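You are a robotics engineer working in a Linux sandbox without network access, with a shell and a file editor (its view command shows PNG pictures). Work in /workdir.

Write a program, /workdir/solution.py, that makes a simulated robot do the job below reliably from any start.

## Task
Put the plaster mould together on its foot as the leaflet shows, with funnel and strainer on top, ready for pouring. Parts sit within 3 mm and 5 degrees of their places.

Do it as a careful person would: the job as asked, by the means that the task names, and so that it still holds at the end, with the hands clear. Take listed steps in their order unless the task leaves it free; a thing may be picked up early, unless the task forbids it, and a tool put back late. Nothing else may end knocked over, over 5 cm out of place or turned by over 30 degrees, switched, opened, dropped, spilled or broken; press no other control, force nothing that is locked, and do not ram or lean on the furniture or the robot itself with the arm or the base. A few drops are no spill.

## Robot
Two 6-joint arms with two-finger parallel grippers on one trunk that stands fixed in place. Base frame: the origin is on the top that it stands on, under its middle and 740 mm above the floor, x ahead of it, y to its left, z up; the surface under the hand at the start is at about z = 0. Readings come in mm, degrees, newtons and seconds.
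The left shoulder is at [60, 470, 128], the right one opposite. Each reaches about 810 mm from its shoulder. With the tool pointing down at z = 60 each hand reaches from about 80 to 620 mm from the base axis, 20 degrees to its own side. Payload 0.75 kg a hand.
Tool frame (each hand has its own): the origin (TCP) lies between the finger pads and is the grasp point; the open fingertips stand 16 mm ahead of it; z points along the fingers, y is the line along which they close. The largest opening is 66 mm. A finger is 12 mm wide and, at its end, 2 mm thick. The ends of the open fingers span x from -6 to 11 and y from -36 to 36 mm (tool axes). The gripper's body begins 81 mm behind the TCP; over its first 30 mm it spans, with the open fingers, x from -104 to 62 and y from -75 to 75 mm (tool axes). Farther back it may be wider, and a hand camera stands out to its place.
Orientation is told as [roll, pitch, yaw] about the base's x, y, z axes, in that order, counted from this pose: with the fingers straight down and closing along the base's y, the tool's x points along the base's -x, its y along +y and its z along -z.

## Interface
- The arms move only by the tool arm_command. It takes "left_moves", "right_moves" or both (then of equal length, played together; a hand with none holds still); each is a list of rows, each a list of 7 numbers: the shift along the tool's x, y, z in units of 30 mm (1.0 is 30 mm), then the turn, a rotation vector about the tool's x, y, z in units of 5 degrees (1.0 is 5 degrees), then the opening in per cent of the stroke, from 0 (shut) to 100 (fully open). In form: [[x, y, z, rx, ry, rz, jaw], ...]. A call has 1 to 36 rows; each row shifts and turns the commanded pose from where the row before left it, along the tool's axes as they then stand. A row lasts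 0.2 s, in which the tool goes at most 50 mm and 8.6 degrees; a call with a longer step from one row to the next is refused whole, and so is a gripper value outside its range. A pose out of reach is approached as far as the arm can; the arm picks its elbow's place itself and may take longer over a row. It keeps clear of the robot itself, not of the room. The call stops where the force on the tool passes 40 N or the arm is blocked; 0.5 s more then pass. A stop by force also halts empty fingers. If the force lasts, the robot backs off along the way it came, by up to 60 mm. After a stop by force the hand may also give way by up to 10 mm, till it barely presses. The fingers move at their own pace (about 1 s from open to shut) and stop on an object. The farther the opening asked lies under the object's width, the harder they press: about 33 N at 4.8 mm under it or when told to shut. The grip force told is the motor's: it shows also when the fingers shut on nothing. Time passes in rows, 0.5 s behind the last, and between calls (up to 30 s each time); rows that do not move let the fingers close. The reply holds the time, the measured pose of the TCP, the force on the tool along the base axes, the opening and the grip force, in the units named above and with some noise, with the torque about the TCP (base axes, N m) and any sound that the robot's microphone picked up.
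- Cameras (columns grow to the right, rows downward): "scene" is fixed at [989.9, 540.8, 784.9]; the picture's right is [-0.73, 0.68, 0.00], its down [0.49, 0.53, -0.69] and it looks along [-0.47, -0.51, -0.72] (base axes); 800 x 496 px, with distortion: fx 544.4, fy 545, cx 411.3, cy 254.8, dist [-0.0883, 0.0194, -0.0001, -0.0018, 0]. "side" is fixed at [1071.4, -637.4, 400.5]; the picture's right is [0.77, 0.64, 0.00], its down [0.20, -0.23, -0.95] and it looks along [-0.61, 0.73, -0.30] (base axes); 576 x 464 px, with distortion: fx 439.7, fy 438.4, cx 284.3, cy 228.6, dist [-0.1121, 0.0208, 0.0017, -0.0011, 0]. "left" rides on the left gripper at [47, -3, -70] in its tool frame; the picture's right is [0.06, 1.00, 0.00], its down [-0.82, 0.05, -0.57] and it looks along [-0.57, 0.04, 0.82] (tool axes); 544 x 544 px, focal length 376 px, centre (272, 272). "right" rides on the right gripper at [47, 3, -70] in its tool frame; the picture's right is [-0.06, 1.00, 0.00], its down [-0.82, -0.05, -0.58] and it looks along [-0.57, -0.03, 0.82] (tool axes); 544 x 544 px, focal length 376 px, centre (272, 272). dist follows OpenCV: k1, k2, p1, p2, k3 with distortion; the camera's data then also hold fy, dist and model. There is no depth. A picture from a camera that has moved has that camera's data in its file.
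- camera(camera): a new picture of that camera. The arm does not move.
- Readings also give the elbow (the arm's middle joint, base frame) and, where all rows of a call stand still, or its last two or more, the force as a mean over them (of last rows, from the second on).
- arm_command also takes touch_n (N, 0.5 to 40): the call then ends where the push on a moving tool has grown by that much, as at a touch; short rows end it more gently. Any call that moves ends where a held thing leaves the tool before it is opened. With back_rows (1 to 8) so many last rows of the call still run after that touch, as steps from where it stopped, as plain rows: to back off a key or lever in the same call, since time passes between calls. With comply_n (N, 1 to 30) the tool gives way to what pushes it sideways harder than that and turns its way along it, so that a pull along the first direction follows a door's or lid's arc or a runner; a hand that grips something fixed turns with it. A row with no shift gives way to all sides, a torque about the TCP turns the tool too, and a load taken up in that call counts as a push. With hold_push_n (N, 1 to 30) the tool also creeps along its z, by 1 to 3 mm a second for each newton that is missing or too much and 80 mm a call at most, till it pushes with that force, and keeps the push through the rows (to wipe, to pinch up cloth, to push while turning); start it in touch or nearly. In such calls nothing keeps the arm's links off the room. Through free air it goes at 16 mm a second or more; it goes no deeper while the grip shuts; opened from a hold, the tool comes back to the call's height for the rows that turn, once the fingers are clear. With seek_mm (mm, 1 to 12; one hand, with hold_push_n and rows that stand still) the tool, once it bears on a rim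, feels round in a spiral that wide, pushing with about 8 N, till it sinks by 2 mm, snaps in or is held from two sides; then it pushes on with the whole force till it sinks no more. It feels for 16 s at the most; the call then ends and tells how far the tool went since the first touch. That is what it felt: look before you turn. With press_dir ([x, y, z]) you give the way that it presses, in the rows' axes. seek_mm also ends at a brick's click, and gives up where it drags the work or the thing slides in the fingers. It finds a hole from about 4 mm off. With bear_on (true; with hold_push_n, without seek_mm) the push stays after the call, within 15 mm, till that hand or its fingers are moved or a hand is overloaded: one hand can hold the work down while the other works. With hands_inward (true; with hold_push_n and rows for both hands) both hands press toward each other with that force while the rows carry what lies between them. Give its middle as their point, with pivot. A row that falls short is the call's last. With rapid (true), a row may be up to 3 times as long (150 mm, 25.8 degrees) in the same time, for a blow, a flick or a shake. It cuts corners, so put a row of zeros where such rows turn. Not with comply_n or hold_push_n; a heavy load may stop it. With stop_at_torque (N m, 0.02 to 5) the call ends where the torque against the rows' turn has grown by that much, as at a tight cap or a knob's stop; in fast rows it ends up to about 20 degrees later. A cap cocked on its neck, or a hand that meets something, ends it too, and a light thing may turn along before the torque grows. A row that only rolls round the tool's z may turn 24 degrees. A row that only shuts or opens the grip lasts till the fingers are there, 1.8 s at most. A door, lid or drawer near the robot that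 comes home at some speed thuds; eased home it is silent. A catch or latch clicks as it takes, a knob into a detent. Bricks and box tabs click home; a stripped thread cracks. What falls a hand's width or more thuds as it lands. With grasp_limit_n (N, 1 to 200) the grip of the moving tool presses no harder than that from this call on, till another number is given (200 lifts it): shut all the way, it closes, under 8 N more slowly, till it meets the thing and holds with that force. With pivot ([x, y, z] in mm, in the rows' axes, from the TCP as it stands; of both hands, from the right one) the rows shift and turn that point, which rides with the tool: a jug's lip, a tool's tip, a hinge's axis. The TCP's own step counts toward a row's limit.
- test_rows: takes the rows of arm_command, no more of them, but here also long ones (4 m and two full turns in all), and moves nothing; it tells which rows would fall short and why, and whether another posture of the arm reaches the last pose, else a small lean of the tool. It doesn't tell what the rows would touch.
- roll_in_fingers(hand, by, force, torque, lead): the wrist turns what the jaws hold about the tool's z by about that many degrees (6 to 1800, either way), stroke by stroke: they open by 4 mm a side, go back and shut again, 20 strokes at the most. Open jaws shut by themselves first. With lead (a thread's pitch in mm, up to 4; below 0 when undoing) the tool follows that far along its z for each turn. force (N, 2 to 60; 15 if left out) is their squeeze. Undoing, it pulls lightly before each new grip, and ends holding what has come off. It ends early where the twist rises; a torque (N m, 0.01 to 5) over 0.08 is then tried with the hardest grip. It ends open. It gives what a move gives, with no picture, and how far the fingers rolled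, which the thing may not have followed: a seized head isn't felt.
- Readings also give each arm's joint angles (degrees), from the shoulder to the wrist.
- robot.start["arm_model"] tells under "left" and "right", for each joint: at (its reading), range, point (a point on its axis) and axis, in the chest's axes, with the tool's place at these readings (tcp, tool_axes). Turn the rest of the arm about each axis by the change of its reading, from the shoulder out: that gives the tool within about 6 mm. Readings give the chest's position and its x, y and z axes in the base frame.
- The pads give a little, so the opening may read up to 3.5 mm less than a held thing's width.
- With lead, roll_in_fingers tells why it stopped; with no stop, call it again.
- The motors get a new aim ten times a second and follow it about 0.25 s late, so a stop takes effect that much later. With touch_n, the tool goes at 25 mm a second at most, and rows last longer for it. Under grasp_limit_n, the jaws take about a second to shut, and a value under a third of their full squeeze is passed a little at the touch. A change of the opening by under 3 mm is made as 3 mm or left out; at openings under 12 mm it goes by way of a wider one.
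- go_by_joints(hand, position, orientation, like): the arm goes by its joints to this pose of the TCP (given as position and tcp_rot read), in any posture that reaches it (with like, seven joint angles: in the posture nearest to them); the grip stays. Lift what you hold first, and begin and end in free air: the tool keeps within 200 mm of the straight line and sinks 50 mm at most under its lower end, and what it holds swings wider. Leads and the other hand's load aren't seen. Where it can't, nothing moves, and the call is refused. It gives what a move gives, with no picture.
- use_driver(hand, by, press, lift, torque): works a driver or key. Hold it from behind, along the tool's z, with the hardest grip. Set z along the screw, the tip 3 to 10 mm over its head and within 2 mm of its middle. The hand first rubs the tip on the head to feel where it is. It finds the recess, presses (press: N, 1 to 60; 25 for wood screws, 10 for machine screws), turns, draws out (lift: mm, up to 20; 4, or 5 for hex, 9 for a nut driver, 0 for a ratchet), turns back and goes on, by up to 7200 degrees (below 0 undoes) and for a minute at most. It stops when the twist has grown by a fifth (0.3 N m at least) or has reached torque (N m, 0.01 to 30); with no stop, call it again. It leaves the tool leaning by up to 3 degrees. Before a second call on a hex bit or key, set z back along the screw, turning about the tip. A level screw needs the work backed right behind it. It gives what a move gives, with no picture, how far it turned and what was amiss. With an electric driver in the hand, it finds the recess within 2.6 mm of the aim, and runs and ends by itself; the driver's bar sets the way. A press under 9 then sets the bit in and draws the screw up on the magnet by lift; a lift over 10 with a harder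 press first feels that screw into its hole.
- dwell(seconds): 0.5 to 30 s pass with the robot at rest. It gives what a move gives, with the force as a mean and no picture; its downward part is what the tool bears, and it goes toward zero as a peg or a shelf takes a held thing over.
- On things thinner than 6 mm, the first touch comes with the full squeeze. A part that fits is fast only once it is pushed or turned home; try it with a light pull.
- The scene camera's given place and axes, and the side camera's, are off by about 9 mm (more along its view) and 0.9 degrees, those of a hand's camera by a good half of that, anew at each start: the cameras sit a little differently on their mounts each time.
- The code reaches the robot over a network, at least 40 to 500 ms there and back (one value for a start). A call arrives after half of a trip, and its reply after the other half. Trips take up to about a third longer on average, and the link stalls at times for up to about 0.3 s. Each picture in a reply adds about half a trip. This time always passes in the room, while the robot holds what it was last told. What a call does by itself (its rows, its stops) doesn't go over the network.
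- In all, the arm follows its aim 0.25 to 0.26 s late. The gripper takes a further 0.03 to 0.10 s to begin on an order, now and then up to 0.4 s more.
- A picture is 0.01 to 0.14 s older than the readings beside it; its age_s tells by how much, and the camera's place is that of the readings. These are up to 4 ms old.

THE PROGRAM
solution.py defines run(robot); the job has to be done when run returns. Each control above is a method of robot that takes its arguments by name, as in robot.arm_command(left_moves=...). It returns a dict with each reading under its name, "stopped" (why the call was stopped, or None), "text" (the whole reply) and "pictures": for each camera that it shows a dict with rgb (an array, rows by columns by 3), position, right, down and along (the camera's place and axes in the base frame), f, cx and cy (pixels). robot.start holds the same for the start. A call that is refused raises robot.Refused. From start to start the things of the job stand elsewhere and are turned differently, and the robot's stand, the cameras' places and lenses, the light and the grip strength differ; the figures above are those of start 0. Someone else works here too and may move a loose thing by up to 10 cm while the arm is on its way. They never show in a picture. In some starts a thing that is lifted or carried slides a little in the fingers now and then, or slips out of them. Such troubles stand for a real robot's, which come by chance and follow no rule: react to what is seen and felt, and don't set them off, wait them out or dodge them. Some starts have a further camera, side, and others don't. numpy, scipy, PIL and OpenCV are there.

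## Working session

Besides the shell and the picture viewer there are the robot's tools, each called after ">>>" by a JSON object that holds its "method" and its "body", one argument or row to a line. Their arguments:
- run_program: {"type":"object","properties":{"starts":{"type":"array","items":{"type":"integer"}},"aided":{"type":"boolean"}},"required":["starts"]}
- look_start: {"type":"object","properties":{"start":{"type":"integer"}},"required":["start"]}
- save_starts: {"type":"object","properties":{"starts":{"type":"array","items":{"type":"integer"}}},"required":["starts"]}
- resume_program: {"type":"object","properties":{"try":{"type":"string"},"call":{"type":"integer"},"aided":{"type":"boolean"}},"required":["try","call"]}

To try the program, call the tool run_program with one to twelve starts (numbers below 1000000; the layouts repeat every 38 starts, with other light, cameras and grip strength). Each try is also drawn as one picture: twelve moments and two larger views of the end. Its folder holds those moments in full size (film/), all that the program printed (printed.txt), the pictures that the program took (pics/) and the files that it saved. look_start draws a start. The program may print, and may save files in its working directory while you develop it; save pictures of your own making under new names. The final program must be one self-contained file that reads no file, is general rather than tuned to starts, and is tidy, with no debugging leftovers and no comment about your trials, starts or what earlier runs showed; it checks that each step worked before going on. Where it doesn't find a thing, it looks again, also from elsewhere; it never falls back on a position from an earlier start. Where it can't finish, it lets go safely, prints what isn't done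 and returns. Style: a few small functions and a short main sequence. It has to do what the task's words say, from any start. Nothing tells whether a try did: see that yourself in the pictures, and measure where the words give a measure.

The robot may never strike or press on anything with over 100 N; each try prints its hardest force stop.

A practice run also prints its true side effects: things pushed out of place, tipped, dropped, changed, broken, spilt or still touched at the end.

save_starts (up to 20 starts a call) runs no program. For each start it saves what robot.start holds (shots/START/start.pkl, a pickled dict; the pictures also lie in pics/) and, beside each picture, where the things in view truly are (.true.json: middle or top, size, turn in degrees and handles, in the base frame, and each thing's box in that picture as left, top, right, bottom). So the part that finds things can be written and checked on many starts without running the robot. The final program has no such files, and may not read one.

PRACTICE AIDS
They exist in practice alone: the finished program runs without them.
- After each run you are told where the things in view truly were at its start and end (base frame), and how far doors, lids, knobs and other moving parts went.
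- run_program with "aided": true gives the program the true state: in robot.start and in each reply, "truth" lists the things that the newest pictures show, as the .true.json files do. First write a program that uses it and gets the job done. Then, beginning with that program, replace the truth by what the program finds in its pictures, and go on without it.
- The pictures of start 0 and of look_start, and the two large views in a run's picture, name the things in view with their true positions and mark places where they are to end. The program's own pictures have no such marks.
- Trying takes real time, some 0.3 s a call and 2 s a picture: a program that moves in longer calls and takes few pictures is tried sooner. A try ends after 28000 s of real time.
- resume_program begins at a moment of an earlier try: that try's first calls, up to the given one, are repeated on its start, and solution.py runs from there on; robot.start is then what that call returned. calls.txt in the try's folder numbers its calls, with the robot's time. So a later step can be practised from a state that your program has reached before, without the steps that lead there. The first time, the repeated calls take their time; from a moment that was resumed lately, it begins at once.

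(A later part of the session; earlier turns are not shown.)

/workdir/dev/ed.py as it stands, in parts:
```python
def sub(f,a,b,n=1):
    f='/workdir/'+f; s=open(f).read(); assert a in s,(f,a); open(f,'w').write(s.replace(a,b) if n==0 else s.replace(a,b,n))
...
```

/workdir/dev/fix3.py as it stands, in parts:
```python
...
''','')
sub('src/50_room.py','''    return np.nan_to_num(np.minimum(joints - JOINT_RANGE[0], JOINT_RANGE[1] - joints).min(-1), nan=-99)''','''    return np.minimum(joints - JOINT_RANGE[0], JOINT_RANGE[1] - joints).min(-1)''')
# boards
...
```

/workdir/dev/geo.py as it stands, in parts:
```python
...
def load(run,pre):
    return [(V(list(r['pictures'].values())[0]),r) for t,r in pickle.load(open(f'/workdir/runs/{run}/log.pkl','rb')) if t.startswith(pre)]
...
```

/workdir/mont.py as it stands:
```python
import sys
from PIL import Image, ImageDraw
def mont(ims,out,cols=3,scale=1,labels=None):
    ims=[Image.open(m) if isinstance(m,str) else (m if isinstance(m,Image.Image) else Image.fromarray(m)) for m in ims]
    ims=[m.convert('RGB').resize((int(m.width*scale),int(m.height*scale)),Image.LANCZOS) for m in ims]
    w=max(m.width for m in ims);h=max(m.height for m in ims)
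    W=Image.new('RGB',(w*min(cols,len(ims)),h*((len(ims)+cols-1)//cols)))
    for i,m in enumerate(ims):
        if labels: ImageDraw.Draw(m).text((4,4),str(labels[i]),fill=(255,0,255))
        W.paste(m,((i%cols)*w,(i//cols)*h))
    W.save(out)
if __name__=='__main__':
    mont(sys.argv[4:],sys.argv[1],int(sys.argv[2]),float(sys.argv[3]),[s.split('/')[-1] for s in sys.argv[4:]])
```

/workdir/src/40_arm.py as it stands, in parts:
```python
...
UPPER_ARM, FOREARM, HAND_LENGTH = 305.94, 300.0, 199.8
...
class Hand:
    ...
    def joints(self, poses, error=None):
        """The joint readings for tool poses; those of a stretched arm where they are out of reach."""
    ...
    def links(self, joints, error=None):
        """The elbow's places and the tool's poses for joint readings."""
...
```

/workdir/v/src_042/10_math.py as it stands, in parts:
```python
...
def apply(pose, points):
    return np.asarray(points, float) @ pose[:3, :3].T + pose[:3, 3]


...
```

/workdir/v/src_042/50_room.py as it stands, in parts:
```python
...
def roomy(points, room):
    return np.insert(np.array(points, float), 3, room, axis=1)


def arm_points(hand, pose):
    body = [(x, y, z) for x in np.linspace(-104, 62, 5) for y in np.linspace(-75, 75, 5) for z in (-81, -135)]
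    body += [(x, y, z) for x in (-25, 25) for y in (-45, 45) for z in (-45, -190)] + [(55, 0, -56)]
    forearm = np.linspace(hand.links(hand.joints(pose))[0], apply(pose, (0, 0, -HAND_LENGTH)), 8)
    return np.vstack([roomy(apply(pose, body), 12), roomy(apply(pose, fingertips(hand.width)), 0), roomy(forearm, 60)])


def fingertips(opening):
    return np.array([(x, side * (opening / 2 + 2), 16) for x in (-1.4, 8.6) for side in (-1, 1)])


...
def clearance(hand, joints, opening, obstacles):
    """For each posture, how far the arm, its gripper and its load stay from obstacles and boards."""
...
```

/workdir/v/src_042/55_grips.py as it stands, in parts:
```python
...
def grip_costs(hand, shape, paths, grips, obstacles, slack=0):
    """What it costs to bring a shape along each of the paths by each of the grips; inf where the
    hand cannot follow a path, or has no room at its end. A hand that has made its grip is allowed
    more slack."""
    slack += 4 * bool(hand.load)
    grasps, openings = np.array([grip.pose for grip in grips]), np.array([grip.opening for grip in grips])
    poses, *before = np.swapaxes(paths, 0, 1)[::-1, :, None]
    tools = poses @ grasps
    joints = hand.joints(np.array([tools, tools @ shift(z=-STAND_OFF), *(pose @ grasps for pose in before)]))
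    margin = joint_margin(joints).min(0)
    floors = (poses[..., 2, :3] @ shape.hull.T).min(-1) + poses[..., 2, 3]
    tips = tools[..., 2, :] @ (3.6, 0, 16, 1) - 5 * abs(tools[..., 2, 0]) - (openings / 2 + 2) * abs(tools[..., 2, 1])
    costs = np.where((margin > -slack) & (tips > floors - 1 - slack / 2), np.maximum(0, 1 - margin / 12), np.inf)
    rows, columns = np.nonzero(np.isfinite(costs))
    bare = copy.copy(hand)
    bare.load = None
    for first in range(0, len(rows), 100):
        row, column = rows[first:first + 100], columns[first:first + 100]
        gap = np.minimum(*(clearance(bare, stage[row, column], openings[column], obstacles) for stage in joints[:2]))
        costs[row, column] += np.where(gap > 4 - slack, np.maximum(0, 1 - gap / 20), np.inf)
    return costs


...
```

```bash
cd /workdir && P=runs/042_start444/pics; python mont.py v/m.png 4 0.6 $P/278_left.png $P/280_left.png $P/283_left.png $P/286_left.png $P/290_right.png $P/292_right.png $P/294_right.png $P/299_right.png $P/303_left.png $P/306_left.png $P/308_left.png $P/314_left.png && for n in 278_left 280_left 283_left 286_left 290_right 292_right 294_right 299_right 303_left 306_left 308_left 314_left 320_left 327_left 333_left 346_left; do python -c "
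import json,sys
d=json.load(open('$P/$n.json'))
print('$n', {k:(v if not isinstance(v,list) else [round(x,2) for x in v]) for k,v in d.items() if k in('position','along','time')})"; done; ls runs/042_start444 runs/042_start444/film
```

```text
278_left {'position': [467.0, 279.8, 196.2], 'along': [-0.05, 0.57, -0.82]}
280_left {'position': [465.3, 282.2, 173.2], 'along': [-0.05, 0.58, -0.82]}
283_left {'position': [465.4, 282.2, 146.6], 'along': [-0.06, 0.58, -0.81]}
286_left {'position': [464.7, 282.3, 169.5], 'along': [-0.06, 0.58, -0.81]}
290_right {'position': [372.3, -10.7, 234.0], 'along': [0.27, 0.96, 0.02]}
292_right {'position': [367.6, 7.7, 238.5], 'along': [0.28, 0.96, 0.02]}
294_right {'position': [361.7, 32.2, 245.5], 'along': [0.28, 0.96, 0.02]}
299_right {'position': [361.4, 33.4, 245.1], 'along': [0.28, 0.96, 0.01]}
303_left {'position': [282.1, 110.9, 321.3], 'along': [0.85, -0.15, -0.51]}
306_left {'position': [298.1, 117.8, 319.4], 'along': [0.85, -0.13, -0.52]}
308_left {'position': [319.4, 128.4, 311.2], 'along': [0.85, -0.13, -0.51]}
314_left {'position': [299.2, 113.2, 310.0], 'along': [0.83, -0.21, -0.51]}
320_left {'position': [274.0, 111.9, 329.2], 'along': [0.81, -0.32, -0.49]}
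327_left {'position': [252.8, 101.8, 337.9], 'along': [0.78, -0.41, -0.47]}
333_left {'position': [236.7, 89.9, 336.4], 'along': [0.74, -0.47, -0.47]}
346_left {'position': [242.4, 54.9, 397.5], 'along': [0.05, 0.06, -1.0]}
runs/042_start444:
calls.txt
film
film.png
pics
printed.txt
solution.py

runs/042_start444/film:
00_0s.png
01_30s.png
02_83s.png
03_109s.png
04_163s.png
05_212s.png
06_303s.png
07_385s.png
08_545s.png
09_684s.png
10_898s.png
11_989s.png
```

View /workdir/v/m.png

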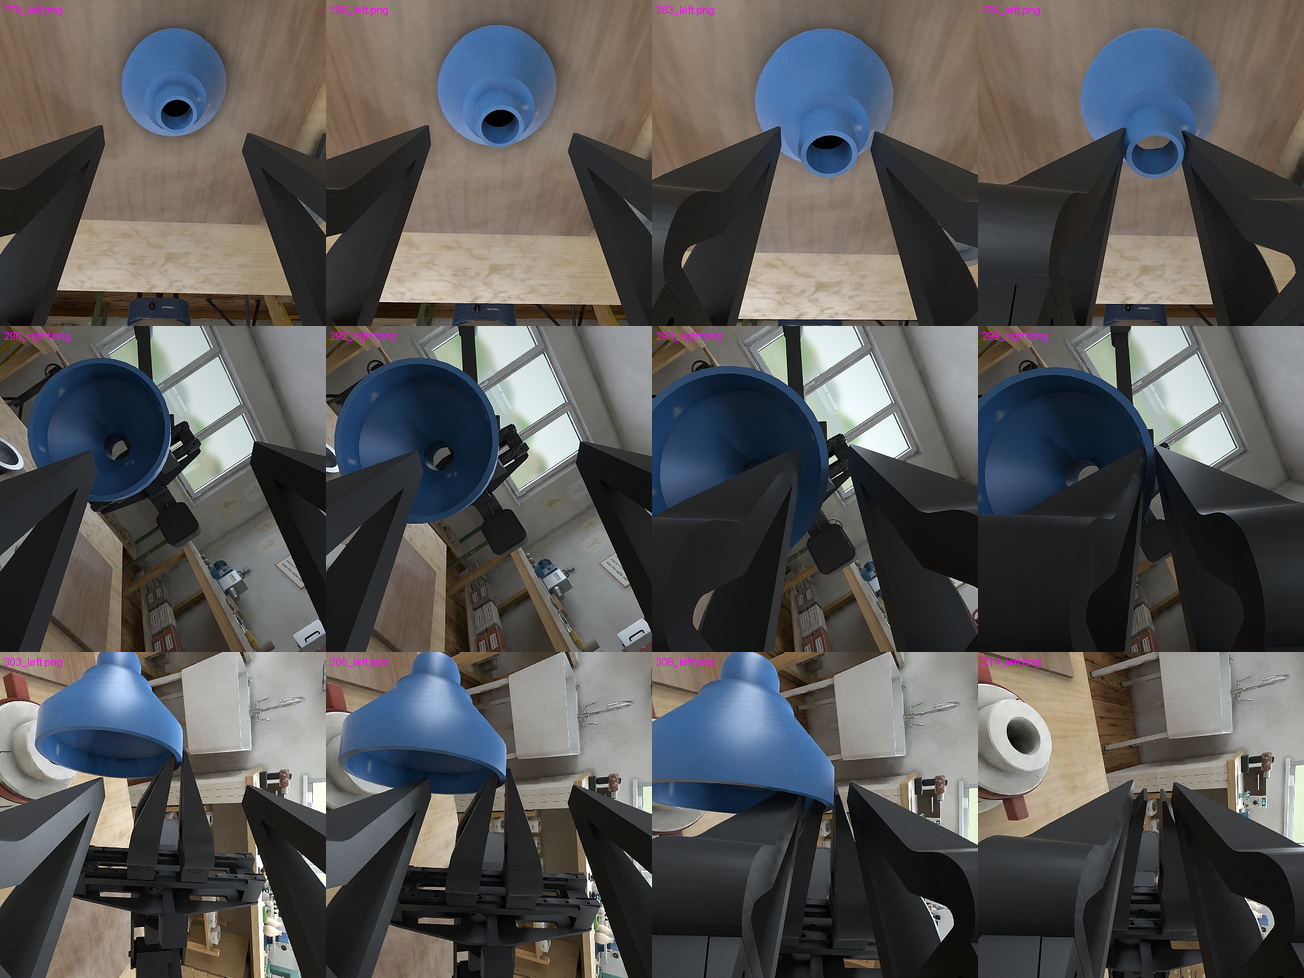

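```bash
cd /workdir && sed -n 250,262p src/55_grips.py; sed -n 1,16p src/70_skills.py; cat src/60_look.py
```

```text
        best = min(routes, key=cost_of)
        if best.cost < (3 + bench.setbacks / 2 if kind == "seat" and not holders else DEAD_END_COST):
            break
    if not best.hand and not holders and shape is WALL and thing.pose[2, 0] > 0.75 and bench.spots:
        routes += drags(bench, thing)
    return min(routes, key=cost_of)


# ---------------------------------------------------------------- taking and placing

def holds(hand):
    return hand.width > max(0.6, hand.grip.width / 2 - 2)


def check_hold(hand):
    if not holds(hand):
        raise Trouble(f"the {hand.load.shape.name} is not in the fingers")


def close_in(bench, hand, thing, grip):
    """Brings the open fingers round a thing, under the hand's own camera."""
    hand.opening = FULL_OPENING
    travel(bench, hand, thing.pose @ grip.pose @ shift(z=-STAND_OFF))
    expected = thing.pivot
# ---------------------------------------------------------------- looking

PARTS = {FOOT: 1, WALL: 3, HOOP: 1, COLLAR: 1, FUNNEL: 1, STRAINER: 1}


class MouldAstray(Trouble):
    """The mould does not show where it should."""


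class NotFound(Trouble):
    """A search of the whole table was in vain."""


def lacking(things):
    return [shape for shape, count in PARTS.items() if sum(thing.shape is shape for thing in things) < count]


def standing(thing):
    """Where a thing that stands on either end is bound to be: level, on the table or a board."""
    axis = thing.pose[:3, 2] * np.sign(thing.pose[2, 2])
    level = nudged(thing.pose, np.r_[0, 0, 0, np.degrees(np.cross(axis, UP))], thing.pivot)
    return shift(z=(0 if thing.shape is FOOT else 7) - apply(level, thing.shape.hull)[:, 2].min()) @ level


def level_by(hand, view, found):
    """Learns the hand's error from those of the things found that stand upright."""
    level = [thing for thing in found if thing.shape not in (HOOP, STRAINER) and abs(thing.pose[2, 2]) > 0.99]
    if level:
        for thing in found:
            height = 1 if thing.shape is FOOT else 4
            thing.doubt = doubt(30, 30, height, 0.3, 0.3, 8) if thing in level else loose(thing.shape, 30)
        priors = [view.pose] + [standing(thing) if thing in level else thing.pose for thing in found]
        view.doubt_left = adjust([view], found, (3, 3, 2, 2), [view, *found], priors)
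        hand.learn(view)


def survey_view(bench, hand):
    """Finds anew all loose parts that the hand has in plain view."""
    view = hand.view()
    placed = bench.built and view.shows(view.project(bench.foot.pivot), 60) and take_bearings(bench, hand, view, 45)
    mark_colours(view)
    if placed:
        bench.votes = 0.9 * bench.votes + leaflet_votes(view)
    mark_work_area(view, bench.leaflet)
    known = [thing for thing in bench.things if thing not in bench.loose]
    elusive = lacking(bench.things) if bench.setbacks > 1 else []
    guesses = [guess for shape in lacking(known) for guess in resting_things(shape, leaning=shape in elusive)]
    found = find_parts(view, guesses, known)
    if not placed:
        level_by(hand, view, found)
    bench.things = known + [old for old in bench.loose if not in_plain_view(view, old)
                            and all(norm(old.pivot - new.pivot) > 30 for new in found)]
    for thing in sorted(found, key=lambda thing: thing.score):
        if thing.shape not in lacking(bench.things):
            alike = [old for old in bench.loose if old.shape is thing.shape]
            bench.things.remove(min(alike, key=lambda old: norm(old.pivot - thing.pivot) + 1000 * (old in found)))
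        bench.things.append(thing)
    bench.spots |= bare_spots(view)
    bench.boards = board_spots(view, bench.boards)


def look_down(bench, hand, x, y):
    hand.opening = FULL_OPENING
    travel(bench, hand, *(overhead(hand, x + dx, y + dy) for dx, dy in ((0, 0), (-40, 0), (0, 50), (0, -50))))
    survey_view(bench, hand)


def find_foot(bench):
    """Finds the foot, by which both hands take their bearings from then on."""
    for x, y in [(x, y) for x in (400, 330, 480) for y in (-20, 60, -120, 160)]:
        hand = bench.hands[y < 0]
        look_down(bench, hand, x, y)
        bench.things = [thing for thing in bench.things if thing.shape is FOOT]
        if bench.things:
            bench.built = list(bench.things)
            bench.foot.pose, bench.middle = shift(*bench.foot.pose[:2, 3]), bench.foot.pose[1, 3]
            locate(bench, hand, 12)
            look_down(bench, hand.other, 400, bench.middle + 0.1 * hand.other.shoulder[1])
            return
    raise NotFound("the foot is not to be found")


def find_mould(bench):
    """Looks for the mould from above, in case it has been moved."""
    hand = min(bench.hands, key=lambda hand: (bool(hand.load), norm(hand.shoulder - bench.foot.pivot)))
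    x, y = bench.foot.pivot[:2]
    travel(bench, hand.other, home(hand.other))
    travel(bench, hand, *(overhead(hand, x - 70, y + share * hand.shoulder[1]) for share in (0.05, 0.15, 0.3)))
    view = hand.view()
    view.doubt = doubt(60, 60, 4, 0.3, 0.3, 0.3)
    if track(view, bench.built, view, 115, bench.things) < 0.4:
        raise MouldAstray("the mould is not to be found")
    for thing in bench.built:
        thing.pose = shift(*(view.expected - view.pose)[:2, 3]) @ thing.pose


def survey(bench, step):
    """Looks down from place after place while parts are missing: first near a lost one and at what
    may be it. Only for the part of the step does it search the whole table, and once that has been
    in vain, also for one that has fallen onto something."""
    stations, hints = [(400, bench.middle + y) for y in (290, -290, 420, -420, 150, -150)], []
    if bench.lost is not None:
        stations[:0] = bench.lost[:2] + [(-50, 0), (30, 0), (-110, 0), (-30, 110), (-30, -110)]
    stations += [(x, y) for x in (330, 480) for y in (-500, -360, -220, -80, 80, 220, 360, 500)]
    for count, (x, y) in enumerate(stations):
        if not lacking(bench.things) or spares(bench, step) and count >= 4 + len(hints):
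            bench.lost = None
            return
        hand = bench.hands[int(y < 0)]
        look_down(bench, hand, x, y)
        view, seat = hand.last_view, places(bench, step)[0][:3, 3]
        if bench.searched and not spares(bench, step):
            bench.things += (find_leaning(view, step.shape, bench.leaflet, bench.things)
                             or find_perched(view, step.shape, seat, bench.things))[:1]
        for hint in unexplained(view, bench.things) if bench.lost is not None and lacking(bench.things) else ():
            bench.spots -= spots_near(bench, hint, 100)
            if len(hints) < 4 and all(norm(hint - old) > 40 for old in hints):
                hints.append(hint)
                stations.insert(count + 1, hint[:2] - (60, 0))
    raise NotFound(f"no {step.shape.name} is to be found")


def spots_near(bench, place, distance):
    return {spot for spot in bench.spots if norm((place - spot)[:2]) < distance}


def spares(bench, step):
    return [thing for thing in bench.loose if thing.shape is step.shape]


def sight(bench, view, thing, reach, lean=None):
    """Finds a thing anew in a view, up to reach mm from where it is thought to be."""
    before = thing.pose
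    thing.doubt = loose(thing.shape, reach) if lean is None else doubt(reach, reach, reach, lean, lean, lean)
    if track(view, [thing], thing, reach, bench.things) < 0.45:
        thing.pose = before
        return False
    return True


def take_bearings(bench, hand, view, reach):
    """Places a view by the mould in it, and learns the hand's error from that. Tells whether it did."""
    if track(view, bench.built, view, reach, bench.things) < 0.35:
        view.pose = view.expected
        return False
    hand.learn(view)
    return True


def locate(bench, hand, reach):
    """A view from the hand, placed by the mould in it."""
    view = hand.view()
    if not take_bearings(bench, hand, view, reach):
        raise MouldAstray("the mould is not where it was")
    return view


def see_hold(bench, hand, view, reach, lean=4):
    """Corrects how the load sits in the hand by a view of it. Tells whether it was seen."""
    seen = sight(bench, view, hand.load, reach, lean) or sight(bench, view, hand.load, 30, 10)
    hand.grasp = inv(hand.load.pose) @ hand.pose
    return seen


def measure(bench, unsettled):
    """Fits the mould's parts to the last view from each hand. All but the unsettled ones are known
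    to lie level in their seats."""
    views = [hand.last_view for hand in bench.hands]
    parts = [thing for thing in bench.built[1:] if thing not in unsettled] + unsettled
    for thing in parts:
        thing.doubt = doubt(2, 2, 2, 2, 2, 2) if thing in unsettled else doubt(1.3, 1.3, 0.3, 0.2, 0.2, 1.5)
    priors = [view.pose for view in views] + [place_of(bench, thing) for thing in parts]
    adjust(views, [bench.foot, *parts], (9, 7, 5, 4, 3, 2, 2), views + parts, priors, others=bench.things)


def watch(bench, hand, reach):
    """Lets the other hand see where the hand's load truly is. The strainer has much play in its
    seat, so both hands look at that."""
    if not see_hold(bench, hand, locate(bench, hand.other, 3), reach, 3):
        raise Trouble(f"the {hand.load.shape.name} is not seen in the hand")
    if hand.load.shape is STRAINER:
        view = hand.view()
        if track(view, [*bench.built, hand.load], view, 8) > 0.35:
            measure(bench, [hand.load])
            hand.grasp = inv(hand.load.pose) @ hand.pose
```

```bash
cd /workdir && for s in 441 452 436 437 439 459; do echo == $s; cat runs/042_start$s/printed.txt | cut -c1-170; tail -1 runs/042_start$s/calls.txt; done
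```

```text
== 441
Trouble: the left arm falls short
Trouble: the left arm falls short
Trouble: the left arm falls short
Trouble: the left arm falls short
Trouble: the left arm falls short
Trouble: the left arm falls short
Trouble: the left arm falls short
Trouble: the left arm falls short
Trouble: the left arm falls short
The mould is ready for pouring.
266 532.2 s arm_command
== 452
Trouble: the wall is not where it was
Trouble: stopped in row 7 (left hand): the held thing left the tool
Trouble: stopped in row 5 (left hand): the held thing left the tool
Trouble: the funnel is not where it was
Trouble: the funnel is not in the fingers
Trouble: the funnel is not where it was
Trouble: the funnel cannot be brought over its seat
Trouble: the funnel is not where it was
Trouble: no grip takes the funnel to its place
Trouble: no grip takes the funnel to its place
Trouble: no grip takes the funnel to its place
Trouble: stopped in row 5 (right hand): the held thing left the tool
The mould is ready for pouring.
562 1455.7 s arm_command
== 436
Trouble: stopped in row 1 (right hand): the held thing left the tool
The mould is ready for pouring.
328 836.2 s arm_command
== 437
Trouble: stopped in row 8 (right hand): the held thing left the tool
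The mould is ready for pouring.
300 740.3 s arm_command
== 439
Trouble: stopped in row 13 (left hand): the held thing left the tool
The mould is ready for pouring.
255 604.4 s arm_command
== 459
Trouble: the wall is not where it was
Trouble: stopped in row 5 (left hand): the held thing left the tool
Trouble: stopped in row 5 (left hand): the held thing left the tool
The mould is ready for pouring.
310 735.6 s arm_command
```

```bash
cd /workdir && cat mk.sh b.sh show.sh; cat dev/dbg.py | head -120; awk '{printf "%s:%s%s ", $1,$2, ($4=="camera"?"c":"")}' runs/042_start441/calls.txt; ls runs/042_start441/pics | grep png | tr '\n' ' '
```

```text
#!/bin/bash
cd /workdir; cat src/[1-9]*.py dev/dbg.py "$@" > solution.py; python -c "import ast;ast.parse(open('solution.py').read())"
#!/bin/bash
cat "$@" > /workdir/solution.py
#!/bin/bash
# show.sh run [from to] : compact debug log
awk -v a=${2:-0} -v b=${3:-99999} '$1+0>=a && $1+0<=b' runs/$1/dbg.txt | grep -v "${4:-XXXX}" | sed 's/  */ /g; s/\[ /[/g' | cut -c1-150 | awk '{k=$0; sub(/^ *[0-9]+ /,"",k); if(k!=p) print; p=k}'


# ================= development hooks (not part of the final program)
import pickle, time, traceback, os
np.set_printoptions(suppress=True, precision=1, linewidth=220)
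DBG = dict(n=0, truth=[], bench=None, log=[])
_SH={'mould foot':(FOOT,(0,0,15),0),'mould wall':(WALL,(12.6,25.2,45),60),'mould hoop':(HOOP,(0,0,9),0),'pouring collar':(COLLAR,(0,0,15.25),0),'slip funnel':(FUNNEL,(0,0,32),0),'slip strainer':(STRAINER,(26,0,10.5),0)}
def _now(): return max(h.reading['time'] for h in DBG['bench'].hands) if DBG['bench'] else 0
_F=open('dbg.txt','w')
def _say(*a): print('%5.0f'%_now(), *a, file=_F, flush=True)
def _p(T): return '%s yaw %.1f tilt %.1f'%(T[:3,3], bearing(T[:,0]), tilt_of(T))
def _shot(view, things, tag):
    k=1.5; im=cv2.resize(view.rgb,None,fx=k,fy=k,interpolation=cv2.INTER_CUBIC)
    for t in things:
        for q in view.project(apply(t.pose,visible_edges(view,t,DBG['bench'].things)[:,:3]))*k+0.25:
            cv2.circle(im,tuple(np.round(q*16).astype(int).tolist()),12,(0,255,0),-1,cv2.LINE_AA,4)
    cv2.imwrite('d%03d_%s.jpg'%(view.number,tag),im[...,::-1],[1,88])
def _hook(name, after=None, before=None, owner=None):
    old = getattr(owner,name) if owner else globals()[name]
    def new(*a, **k):
        if before: before(*a, **k)
        r = old(*a, **k)
        if after: after(r, *a, **k)
        return r
    setattr(owner,name,new) if owner else globals().__setitem__(name,new)
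class _Spy:
    def __init__(s, robot): s._r=robot; s.start=robot.start; s.Refused=robot.Refused; s.calls=0
    def __getattr__(s, name):
        def call(**k):
            r=getattr(s._r,name)(**k); s.calls+=1; DBG['calls']=s.calls
            if 'truth' in r: DBG['truth']=r['truth']
            if r.get('stopped'): _say('STOPPED',name,r['stopped'])
            for l in r.get('text','').split('\n'):
                if 'sound' in l or 'heard' in l: _say('SOUND',l)
            if name=='camera': DBG['pic']=r['pictures'][k['camera']]
            return r
        return call
def _view(v,hand):
    DBG['n']+=1; v.number=DBG['n']
    DBG['log'].append(dict(n=v.number,call=DBG['calls'],side=hand.side,pose=v.pose,posture=hand.posture,error=hand.error,mount=hand.mount,doubt=v.doubt,truth=DBG['truth'],meta={k:x for k,x in DBG['pic'].items() if k!='rgb'},
        blockers=[(b.shape.width,b.shape.margin,b.pose) for b in v.blockers],things=[(t.shape.name,t.pose,t in DBG['bench'].built,t is hand.load,t is hand.other.load) for t in DBG['bench'].things]))
def _truth(thing):
    c=[t for t in DBG['truth'] if t['name'] in _SH and _SH[t['name']][0] is thing.shape]
    if not c: return ''
    sh,mid,y=_SH[c[0]['name']]; p=apply(thing.pose@turn('z',-y),mid); t=min(c,key=lambda t:norm(t['centre']-p))
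    f=[t for t in DBG['truth'] if t['name']=='mould foot']; b=DBG['bench'].built
    o=np.subtract(f[0]['centre'],b[0].pivot) if f and b else 0
    return 'est-true %s yaw %.1f truetilt %s'%(p+o-t['centre'], wrap(bearing(thing.pose[:,0])-y-t['yaw'],sh.spin) if sh.spin else 0, t['tilt'])
_hook('__init__',lambda r,b,robot: DBG.update(bench=b),owner=Bench)
_hook('view',_view,owner=Hand)
_hook('survey_view',lambda v,b,h:(_shot(h.last_view,b.things,'survey'),_say('survey',h.last_view.number,h.side,h.error,[t.shape.name for t in b.things])))
_hook('survey',lambda r,b,*a,**k:DBG['n']>DBG['n0'] and [_say('   ',t.shape.name,_p(t.pose),'%.2f'%t.score,_truth(t)) for t in b.things if t not in b.built[1:]],lambda *a,**k:DBG.update(n0=DBG['n']))
def _sight(r,b,v,t,reach,*a,**k):
    _shot(v,[t],'sight'); _say(' sight',v.number,t.shape.name,'%.2f'%t.score,'moved',step_between(DBG['was'],t.pose,t.pivot),_truth(t))
_hook('sight',_sight,lambda b,v,t,*a,**k: DBG.update(was=t.pose))
def _locate(v,b,h,reach,*a,**k):
    if reach>8: _shot(v,b.built,'locate'); _say(' locate',v.number,h.side,h.error,[round(t.score,2) for t in b.built])
_hook('locate',_locate)
_hook('drag',lambda r,b,t,ro:_say('SHOVE from',t.pivot,bearing(t.pose[:3,2]),step_between(ro.path[0],ro.path[-1],t.pivot)))
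_hook('plan',lambda r,b,t,*a,**k:_say('PLAN none',t.shape.name,_p(t.pose)) if not r.hand else _say('PLAN',t.shape.name,r.kind,r.hand.side,'cost %.2f'%r.cost,'grip','az %.0f'%bearing(r.grip.pose[:3,3]),'lean %.0f'%(180-tilt_of(r.grip.pose)),'goal',_p(r.path[-1]),'call',DBG.get('calls')))
_hook('measure',lambda r,b,u:[(_shot(h.last_view,b.built+u,'both'),_say('   both',[round(t.score,2) for t in b.built+u],h.load.seen,_truth(h.load))) for h in b.hands if h.load])
_hook('set_opening',lambda r,h,o:_say(' jaw',h.side,'%.0f'%o,'->',h.width),owner=Hand)
_hook('watch',lambda r,b,h,*a,**k:_say('   at',(inv(b.built[0].pose)@h.load.pose)[:3,3],'yaw %.1f tilt %.1f'%(bearing(h.load.pose[:,0]),tilt_of(h.load.pose)),'w',h.width,'trim',h.trim+h.sag))
_hook('misplaced',lambda r,b,*a,**k:[_shot(h.last_view,b.built,'measure') for h in b.hands]+[_say('  built',t.shape.name,_p(inv(b.built[0].pose)@t.pose),'%.2f'%t.score,t.seen,_truth(t),'WRONG'*(t in r)) for t in b.built[1:]])
_hook('__init__',lambda r,e,*a:_say('TROUBLE',*a,'call',DBG.get('calls')),owner=Trouble)
def _follow(r,h,path,**k):
    q=np.array(h.reading[h.side+'_joint angles']); e=h.pose[:3,3]-h.links(path[-1])[1][:3,3]
    DBG['moves'].append(dict(call=DBG['calls'],side=h.side,path=path,q0=DBG['q0'],got=h.joints(h.pose),q=q,aim=h.aim,read=h.read_pose,trim=h.trim,sag=h.sag,error=h.error,F=h.reading[h.side+'_contact_force'],load=h.load and h.load.shape.name))
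    if DBG.get('verbose'): _say('      mv',DBG['calls'],h.side[0],len(path),'dq',path[-1]-DBG['q0'],'miss q',h.joints(h.pose)-path[-1],'xyz',e,'q',path[-1])
DBG['moves']=[]; DBG['verbose']=0
_hook('follow',lambda r,h,p,*a,**k:_follow(r,h,p),lambda h,*a,**k: DBG.update(q0=h.joints(h.pose)),owner=Hand)
_hook('recover',None,lambda b,t: isinstance(t,Trouble) or _say('TROUBLE Error',''.join(traceback.format_exception(t))))
_travel=travel
def travel(b,h,*goals):
    try: return _travel(b,h,*goals)
    except Trouble as t:
        if 'no clear' in str(t) and h.side in str(t):
            pickle.dump(dict(side=h.side,goals=goals,votes=b.votes,hands=[dict(reading={k:v for k,v in x.reading.items() if k not in('pictures','truth')},error=x.error,mount=x.mount,grasp=x.grasp) for x in b.hands],
              things=[(t.shape.name,t.pose,t in b.built,[t is x.load for x in b.hands]) for t in b.things]),open('blocked%03d.pkl'%DBG['calls'],'wb'))
        raise
_run=run
def run(robot):
    t0=time.process_time()
    try: _run(_Spy(robot))
    except Exception: _say(traceback.format_exc()); print(traceback.format_exc()[-400:])
    pickle.dump(DBG['log'],open('log.pkl','wb')); pickle.dump(DBG['moves'],open('moves.pkl','wb')); _say('END cpu %.0f'%(time.process_time()-t0),'views',DBG['n'])
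1:7.9 2:10.1 3:10.1c 4:15.4c 5:20.2 6:27.9 7:30.8 8:30.9c 9:38.9 10:38.9c 11:47.0 12:47.0c 13:60.9 14:64.7 15:64.8c 16:66.4 17:67.6 18:67.7c 19:69.5 20:69.5c 21:72.2 22:73.7 23:73.8c 24:81.8 25:88.4 26:96.6 27:104.3 28:107.1 29:107.2c 30:107.5c 31:109.9 32:110.0c 33:111.7 34:111.7c 35:114.2 36:114.2c 37:115.6 38:115.7c 39:117.7 40:117.8c 41:120.2 42:122.4 43:122.5c 44:122.8c 45:131.2 46:133.1 47:133.2c 48:135.1 49:136.2 50:136.3c 51:138.0 52:138.1c 53:140.7 54:142.2 55:142.3c 56:150.3 57:151.5 58:153.5 59:153.5c 60:153.9c 61:156.2 62:157.3 63:157.4c 64:159.1 65:159.1c 66:161.8 67:161.9c 68:164.3 69:166.5 70:166.5c 71:166.9c 72:175.4 73:176.8 74:176.8c 75:178.7 76:179.8 77:181.0 78:181.1c 79:182.8 80:184.0 81:184.1c 82:185.4 83:185.5c 84:187.8 85:189.4 86:189.4c 87:197.3 88:200.4 89:200.4c 90:200.9c 91:203.2 92:204.4 93:205.6 94:205.6c 95:207.3 96:207.4c 97:209.9 98:210.0c 99:212.5 100:214.6 101:214.7c 102:215.1c 103:223.4 104:226.6 105:226.7c 106:228.4 107:229.6 108:229.7c 109:231.6 110:232.8 111:232.8c 112:235.2 113:236.8 114:236.8c 115:244.1 116:252.5 117:253.3 118:258.0 119:258.1c 120:258.6c 121:260.4 122:261.6 123:262.7 124:262.8c 125:266.3 126:266.4c 127:269.0 128:271.2 129:271.3c 130:271.8c 131:280.7 132:283.2 133:283.3c 134:285.1 135:286.2 136:286.3c 137:288.1 138:288.1c 139:290.5 140:292.0 141:292.1c 142:298.8 143:300.9 144:301.0c 145:301.5c 146:303.5 147:304.7 148:304.8c 149:307.1 150:307.2c 151:309.8 152:311.9 153:312.0c 154:312.4c 155:321.1 156:321.1c 157:322.7 158:322.8c 159:324.5 160:324.6c 161:327.2 162:328.7 163:328.8c 164:337.7 165:340.7 166:348.6 167:349.5 168:349.6c 169:351.1 170:351.2c 171:353.0 172:353.1c 173:355.4 174:357.6 175:359.8 176:359.8c 177:367.8 178:373.8 179:379.3 180:379.4c 181:380.0c 182:382.0 183:382.0c 184:385.4 185:385.4c 186:388.0 187:390.1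 188:390.2c 189:390.7c 190:398.8 191:408.4 192:409.1 193:409.9 194:411.9 195:413.8 196:416.0 197:418.2 198:419.1 199:420.2 200:422.2 201:424.6 202:425.5 203:426.5 204:428.5 205:430.4 206:431.3 207:432.3 208:434.3 209:436.3 210:437.2 211:438.1 212:440.2 213:442.2 214:443.1 215:444.0 216:446.0 217:448.0 218:448.8 219:449.8 220:451.8 221:453.8 222:454.7 223:455.6 224:457.6 225:459.6 226:460.5 227:461.4 228:463.4 229:465.4 230:470.8 231:470.8c 232:472.8 233:474.0 234:474.1c 235:475.9 236:477.1 237:477.2c 238:479.7 239:481.3 240:481.4c 241:489.5 242:493.4 243:498.5 244:498.5c 245:499.2c 246:499.8c 247:502.0 248:503.4 249:504.8 250:504.8c 251:505.3c 252:507.3 253:508.4 254:508.5c 255:509.0c 256:511.9 257:511.9c 258:512.4c 259:515.1 260:517.3 261:517.4c 262:517.8c 263:525.2 264:529.8 265:531.0 266:532.2 000_left.png 000_right.png 000_scene.png 000_side.png 004_right.png 005_right.png 011_left.png 014_left.png 017_right.png 021_right.png 025_right.png 027_right.png 031_right.png 041_left.png 042_left.png 045_left.png 047_left.png 049_left.png 051_left.png 054_left.png 057_left.png 058_right.png 062_right.png 065_right.png 067_right.png 071_right.png 076_left.png 077_left.png 080_left.png 083_left.png 085_left.png 088_left.png 089_right.png 093_right.png 097_right.png 100_right.png 103_right.png 106_right.png 110_left.png 111_left.png 115_left.png 117_left.png 120_left.png 123_left.png 124_right.png 128_left.png 131_left.png 134_left.png 138_left.png 144_right.png 145_right.png 149_right.png 152_right.png 155_left.png 156_right.png 160_left.png 163_left.png 165_left.png 168_left.png 172_right.png 173_right.png 176_right.png 178_right.png 181_left.png 182_right.png 185_left.png 187_left.png 189_left.png 192_left.png 198_right.png 200_right.png 202_right.png 207_right.png 212_left.png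 213_left.png 215_left.png 217_left.png 220_left.png 221_right.png 266_left.png 269_left.png 272_left.png 276_left.png 280_right.png 281_right.png 282_left.png 286_right.png 287_left.png 291_right.png 292_left.png 294_right.png 295_left.png 298_left.png 299_right.png 
```

View /workdir/runs/042_start441/film.png

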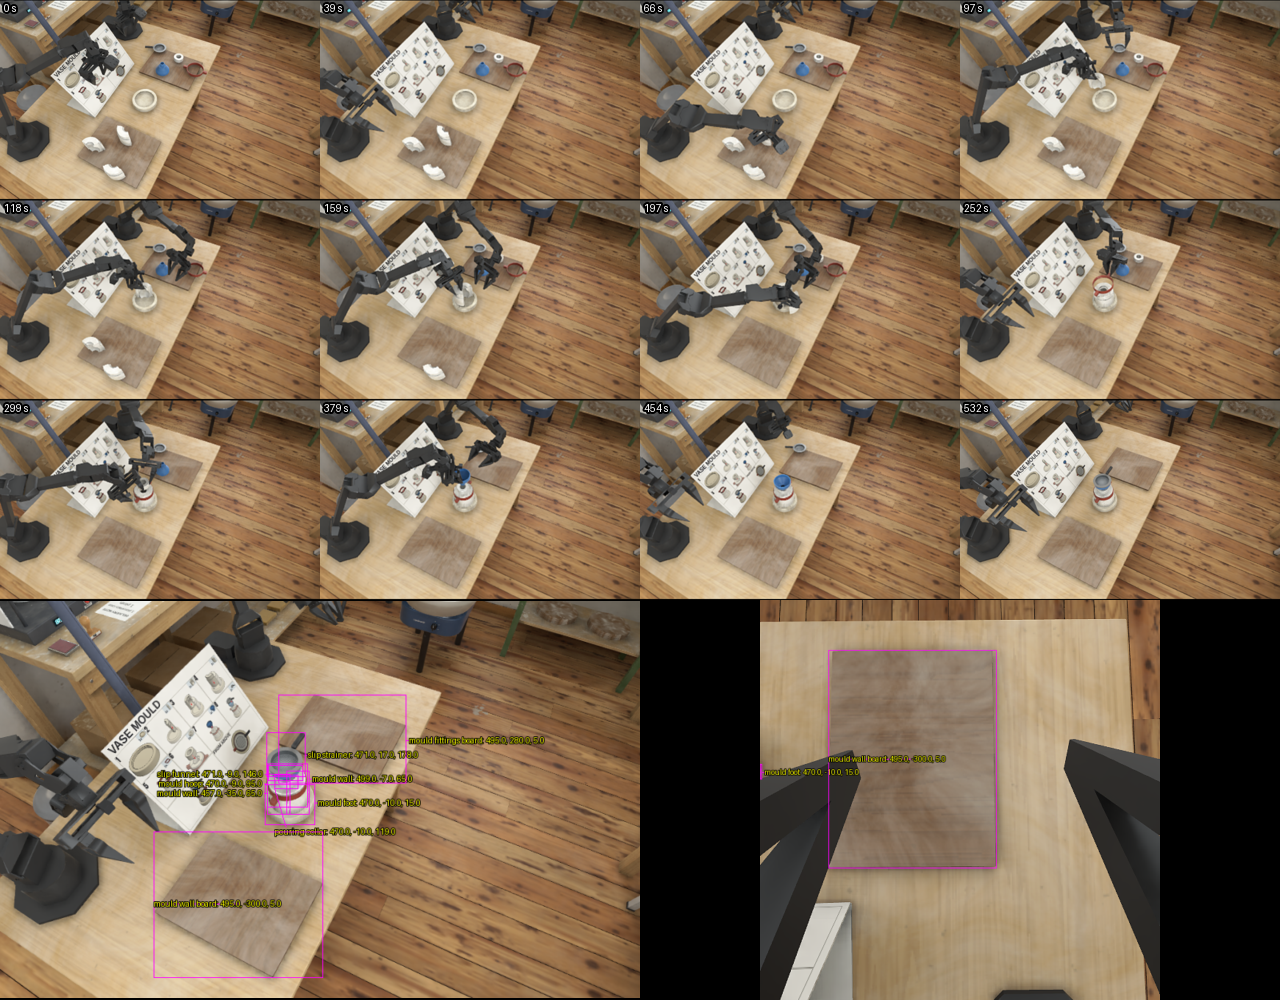

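```bash
cd /workdir && cat dev/lib.py | head -70; cat dev/ed.py; sed -n 1,200p src/20_shapes.py | grep -n "class Gripper" -A42
```

```text
import sys,glob,pickle,time
sys.path.insert(0,'/workdir')
from truth import truth,start
from mont import mont
for f in sorted(glob.glob('/workdir/src/[1-9]*.py')): exec(compile(open(f).read(),f,'exec'))
SH={'mould foot':(FOOT,(0,0,15),0),'mould wall':(WALL,(12.6,25.2,45),60),'mould hoop':(HOOP,(0,0,9),0),'pouring collar':(COLLAR,(0,0,15.25),0),'slip funnel':(FUNNEL,(0,0,32),0),'slip strainer':(STRAINER,(26,0,10.5),0)}
def tthing(t):
    sh,c,y=SH[t['name']]
    R=turn('z',t['yaw'])@turn('x',180 if t['tilt']>170 else 0)
    return Thing(sh,shift(*t['centre'])@R@shift(*-np.array(c))@turn('z',y))
def tthings(tr,flat=True): return [tthing(t) for t in tr if t['name'] in SH and (not flat or t['tilt'] in(0,180))]
def overlay(view,things,size=None,crop=True,col=(0,255,0)):
    U=[view.project(apply(t.pose,visible_edges(view,t,things)[:,:3])) for t in things];uv=np.vstack(U)
    if size and crop and len(uv): c=(uv.min(0)+uv.max(0))/2;k=size/((uv.max(0)-uv.min(0)).max()+24);S=(size,size)
    else: k=(size or view.size[0])/view.size[0];c=(view.size-1)/2;S=tuple((view.size*k).astype(int).tolist())
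    o=np.array(S)/2-k*c
    im=cv2.warpAffine(view.rgb,np.array([[k,0,o[0]],[0,k,o[1]]]),S,flags=cv2.INTER_CUBIC)
    for q in uv*k+o: cv2.circle(im,tuple(np.round(q*16).astype(int).tolist()),11,col,-1,cv2.LINE_AA,4)
    return im
def readpose(r,side): return shift(*r[side+'_position'])@make_pose(Rotation.from_euler('xyz',r[side+'_tcp_rot'],degrees=True).as_matrix()@np.diag([-1.,1,-1]),(0,0,0))
np.set_printoptions(suppress=True,linewidth=200,precision=2)
def load_log(run):
    return pickle.load(open(f'/workdir/runs/{run}/log.pkl','rb'))
def log_view(run,e):
    f=[None]+sorted([x for x in glob.glob(f'/workdir/runs/{run}/pics/*.png') if '/000_' not in x],key=lambda x:int(x.split('/')[-1].split('_')[0]))
    v=View(dict(e['meta'],rgb=cv2.imread(f[e['n']])[...,::-1])); v.pose=e['pose'];v.doubt=e.get('doubt');v.number=e['n']
    v.blockers=[Thing(Gripper(w,m),p) for w,m,p in e['blockers']]; return v
SHAPES={s.name:s for s in (FOOT,WALL,HOOP,COLLAR,FUNNEL,STRAINER)}
def survey_views():
    for s,rgb,pose,focus,centre,bl in pickle.load(open('/workdir/dev/survey_views.pkl','rb')):
        v=View(dict(rgb=rgb,f=focus[0],cx=centre[0]+.5,cy=centre[1]+.5,right=pose[:3,0],down=pose[:3,1],along=pose[:3,2],position=pose[:3,3]));v.blockers=[Thing(Gripper(w,m),p) for w,m,p in bl];yield s,v
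def bench_at(run,n):
    """A Bench as it stood at view n of a run."""
    L=[e for e in load_log(run) if e['n']<=n]; e=L[-1]; M=[m for m in pickle.load(open(f'/workdir/runs/{run}/moves.pkl','rb')) if m['call']<=e['call']]
    class Rb: pass
    rb=Rb(); rb.start=start(int(run.split('start')[1])%38); b=Bench(rb)
    b.things=[Thing(SHAPES[t[0]],t[1]) for t in e['things']]
    b.built=sorted([t for t,x in zip(b.things,e['things']) if x[2]],key=lambda t:round(t.pose[2,3]/5)); b.middle=b.foot.pose[1,3]
    for t in b.built[1:]: t.step=min([s for s in STEPS if s.shape is t.shape],key=lambda s:min(norm(p-t.pose) for p in places(b,s)))
    b.spots={(x,y,0) for x in range(340,661,20) for y in range(-560,561,20) if abs(y-b.middle)<130}
    for h in b.hands:
        x=[x for x in L if x['side']==h.side][-1]; m=[m for m in M if m['side']==h.side][-1]; h.error,h.mount=x['error'],x['mount']; p=m['read']
        h.reading=dict(h.reading);h.reading[h.side+'_position']=p[:3,3];h.reading[h.side+'_tcp_rot']=Rotation.from_matrix(p[:3,:3]*[-1,1,-1]).as_euler('xyz',degrees=True)
        for t,y in zip(b.things,e['things']):
            if y[3 if h.side==e['side'] else 4]:
                h.load=t; h.grasp=inv(t.pose)@h.pose; h.grip=min(GRIPS[t.shape],key=lambda g:norm((g.held-h.grasp)*[30,30,30,1])); h.reading[h.side+'_width']=h.grip.width
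    return b
def say(r): return 'none' if not r.hand else '%s %s %.2f az %.0f lean %.0f goal %s'%(r.kind,r.hand.side,r.cost,bearing(r.grip.pose[:3,3]),180-tilt_of(r.grip.pose),r.path[-1][:3,3].round())
def sub(f,a,b,n=1):
    f='/workdir/'+f; s=open(f).read(); assert a in s,(f,a); open(f,'w').write(s.replace(a,b) if n==0 else s.replace(a,b,n))
def between(f,start,end,new):
    f='/workdir/'+f; s=open(f).read(); i=s.index(start); j=s.index(end,i) if end else len(s); open(f,'w').write(s[:i]+new+s[j:])
113:class Gripper:
114-    """The room that a gripper takes at some opening, in its tool frame."""
115-    middle, radius = np.array([0.0, 0.0, -70.0]), 150.0
116-
117-    def __init__(self, width, margin):
118-        self.width, self.margin = width, margin
119-
120-    def contains(self, points):
121-        x, y, z = np.moveaxis(points, -1, 0)
122-        back, out, margin = 16 - z, abs(y) - self.width / 2, self.margin
123-        finger = ((back > -margin) & (back < 100) & (out > -margin) & (out < np.minimum(2 + 0.45 * back, 34) + margin)
124-                  & (x > -1.4 - 0.36 * back - margin) & (x < np.minimum(8.7 + 0.21 * back, 22) + margin))
125-        knuckle = (z < -30) & (z > -85) & (out > -margin) & (out < 34 + margin) & (x > 0) & (x < 24 + margin)
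126-        body = (z < -78) & (abs(y) < np.where(z > -112, 70, 35)) & (abs(x + 5) < 35)
127-        return finger | knuckle | body
128-
129-
130-class Thing:
131-    """A shape at a pose. Its doubt, a covariance, tells by what step that pose may be off; its score
132-    what share of its edge points in view were found; its step where it is built in."""
133-
134-    def __init__(self, shape, pose, doubt=None):
135-        self.shape, self.pose, self.doubt = shape, pose, doubt
136-        self.score, self.seen, self.step = 0.0, 0, None
137-
138-    @property
139-    def pivot(self):
140-        return apply(self.pose, self.shape.middle)
141-
142-
```

```bash
cd /workdir && python - <<'E'
import sys; sys.path.insert(0,'dev')
from ed import *
sub('src/55_grips.py','''    grasps, openings = np.array([grip.pose for grip in grips]), np.array([grip.opening for grip in grips])
''','''    grasps = np.array([grip.pose for grip in grips])
    openings, widths = np.array([(grip.opening, grip.width) for grip in grips]).T
''')
sub('src/55_grips.py','''        gap = np.minimum(*(clearance(bare, stage[row, column], openings[column], obstacles) for stage in joints[:2]))
''','''        gap = np.min([clearance(bare, joints[stage, row, column], jaws[column], obstacles)
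                      for stage, jaws in ((0, openings), (0, widths), (1, openings))], 0)
''')
sub('src/55_grips.py','''    hand cannot follow a path, or has no room at its end. A hand that has made its grip is allowed
    more slack."""''','''    hand cannot follow a path, or has no room at its end, open or shut. A hand that has made its
    grip is allowed more slack."""''')
sub('src/50_room.py','''    forearm = np.linspace(hand.links(hand.joints(pose))[0], apply(pose, (0, 0, -HAND_LENGTH)), 8)
    return np.vstack([roomy(apply(pose, body), 12), roomy(apply(pose, fingertips(hand.width)), 0), roomy(forearm, 60)])
''','''    fingers = np.vstack([fingertips(hand.width + 0.5 * back) - (0, 0, back) for back in (0, 12, 24, 36)])
    forearm = np.linspace(hand.links(hand.joints(pose))[0], apply(pose, (0, 0, -HAND_LENGTH)), 8)
    return np.vstack([roomy(apply(pose, body), 12), roomy(apply(pose, fingers), 3), roomy(forearm, 60)])
''')
E
grep -n "def onward" -A9 src/55_grips.py; ./mk.sh
```

```text
130:def onward(route, shape, finishes, obstacles):
131-    """What it costs to take a shape on from the end of a route. finishes tells, for each hand, what
132-    each grip costs from there."""
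133-    if route.kind == "air":
134-        taker, giver = route.hand.other, arm_points(route.hand, route.path[-1] @ route.grip.held)
135-        return cheapest(taker, shape, [route.path], GRIPS[shape], finishes[taker], np.vstack([obstacles, giver]))[1][0]
136-    return min(DEAD_END_COST, *(cheapest(hand, shape, [route.path], GRIPS[shape], costs, obstacles)[1][0]
137-                                for hand, costs in finishes.items()))
138-
139-
```

```bash
cd /workdir && grep -n "arm_points(" src/*.py && python - <<'E'
import sys; sys.path.insert(0,'dev')
from ed import *
sub('src/50_room.py','def arm_points(hand, pose):','def arm_points(hand, pose, width=None):')
sub('src/50_room.py','fingertips(hand.width + 0.5 * back)','fingertips((width or hand.width) + 0.5 * back)')
sub('src/55_grips.py','''        taker, giver = route.hand.other, arm_points(route.hand, route.path[-1] @ route.grip.held)
''','''        taker, giver = route.hand.other, arm_points(route.hand, route.path[-1] @ route.grip.held, route.grip.width)
''')
E
./mk.sh; cat sum.sh
```

```text
src/50_room.py:51:        return np.vstack(groups + ([arm_points(hand.other, hand.other.pose)] if hand else []))
src/50_room.py:58:def arm_points(hand, pose):
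src/50_room.py:137:            if clearance(hand, end[None], hand.width, arm_points(other, other.pose))[0] > room:
src/50_room.py:178:                          + [arm_points(hand.other, tool) for tool in tools])
src/55_grips.py:134:        taker, giver = route.hand.other, arm_points(route.hand, route.path[-1] @ route.grip.held)
#!/bin/bash
# sum.sh RUNPREFIX : troubles and end state per start
for d in runs/$1_start*; do echo "== $d $(tail -1 $d/dbg.txt | sed 's/  */ /g') | $(tail -1 $d/printed.txt | cut -c1-80)"; grep "TROUBLE\|SOUND\|Error" $d/dbg.txt | sed 's/  */ /g; s/TROUBLE //' | cut -c1-110 | head -${2:-8}; done
```

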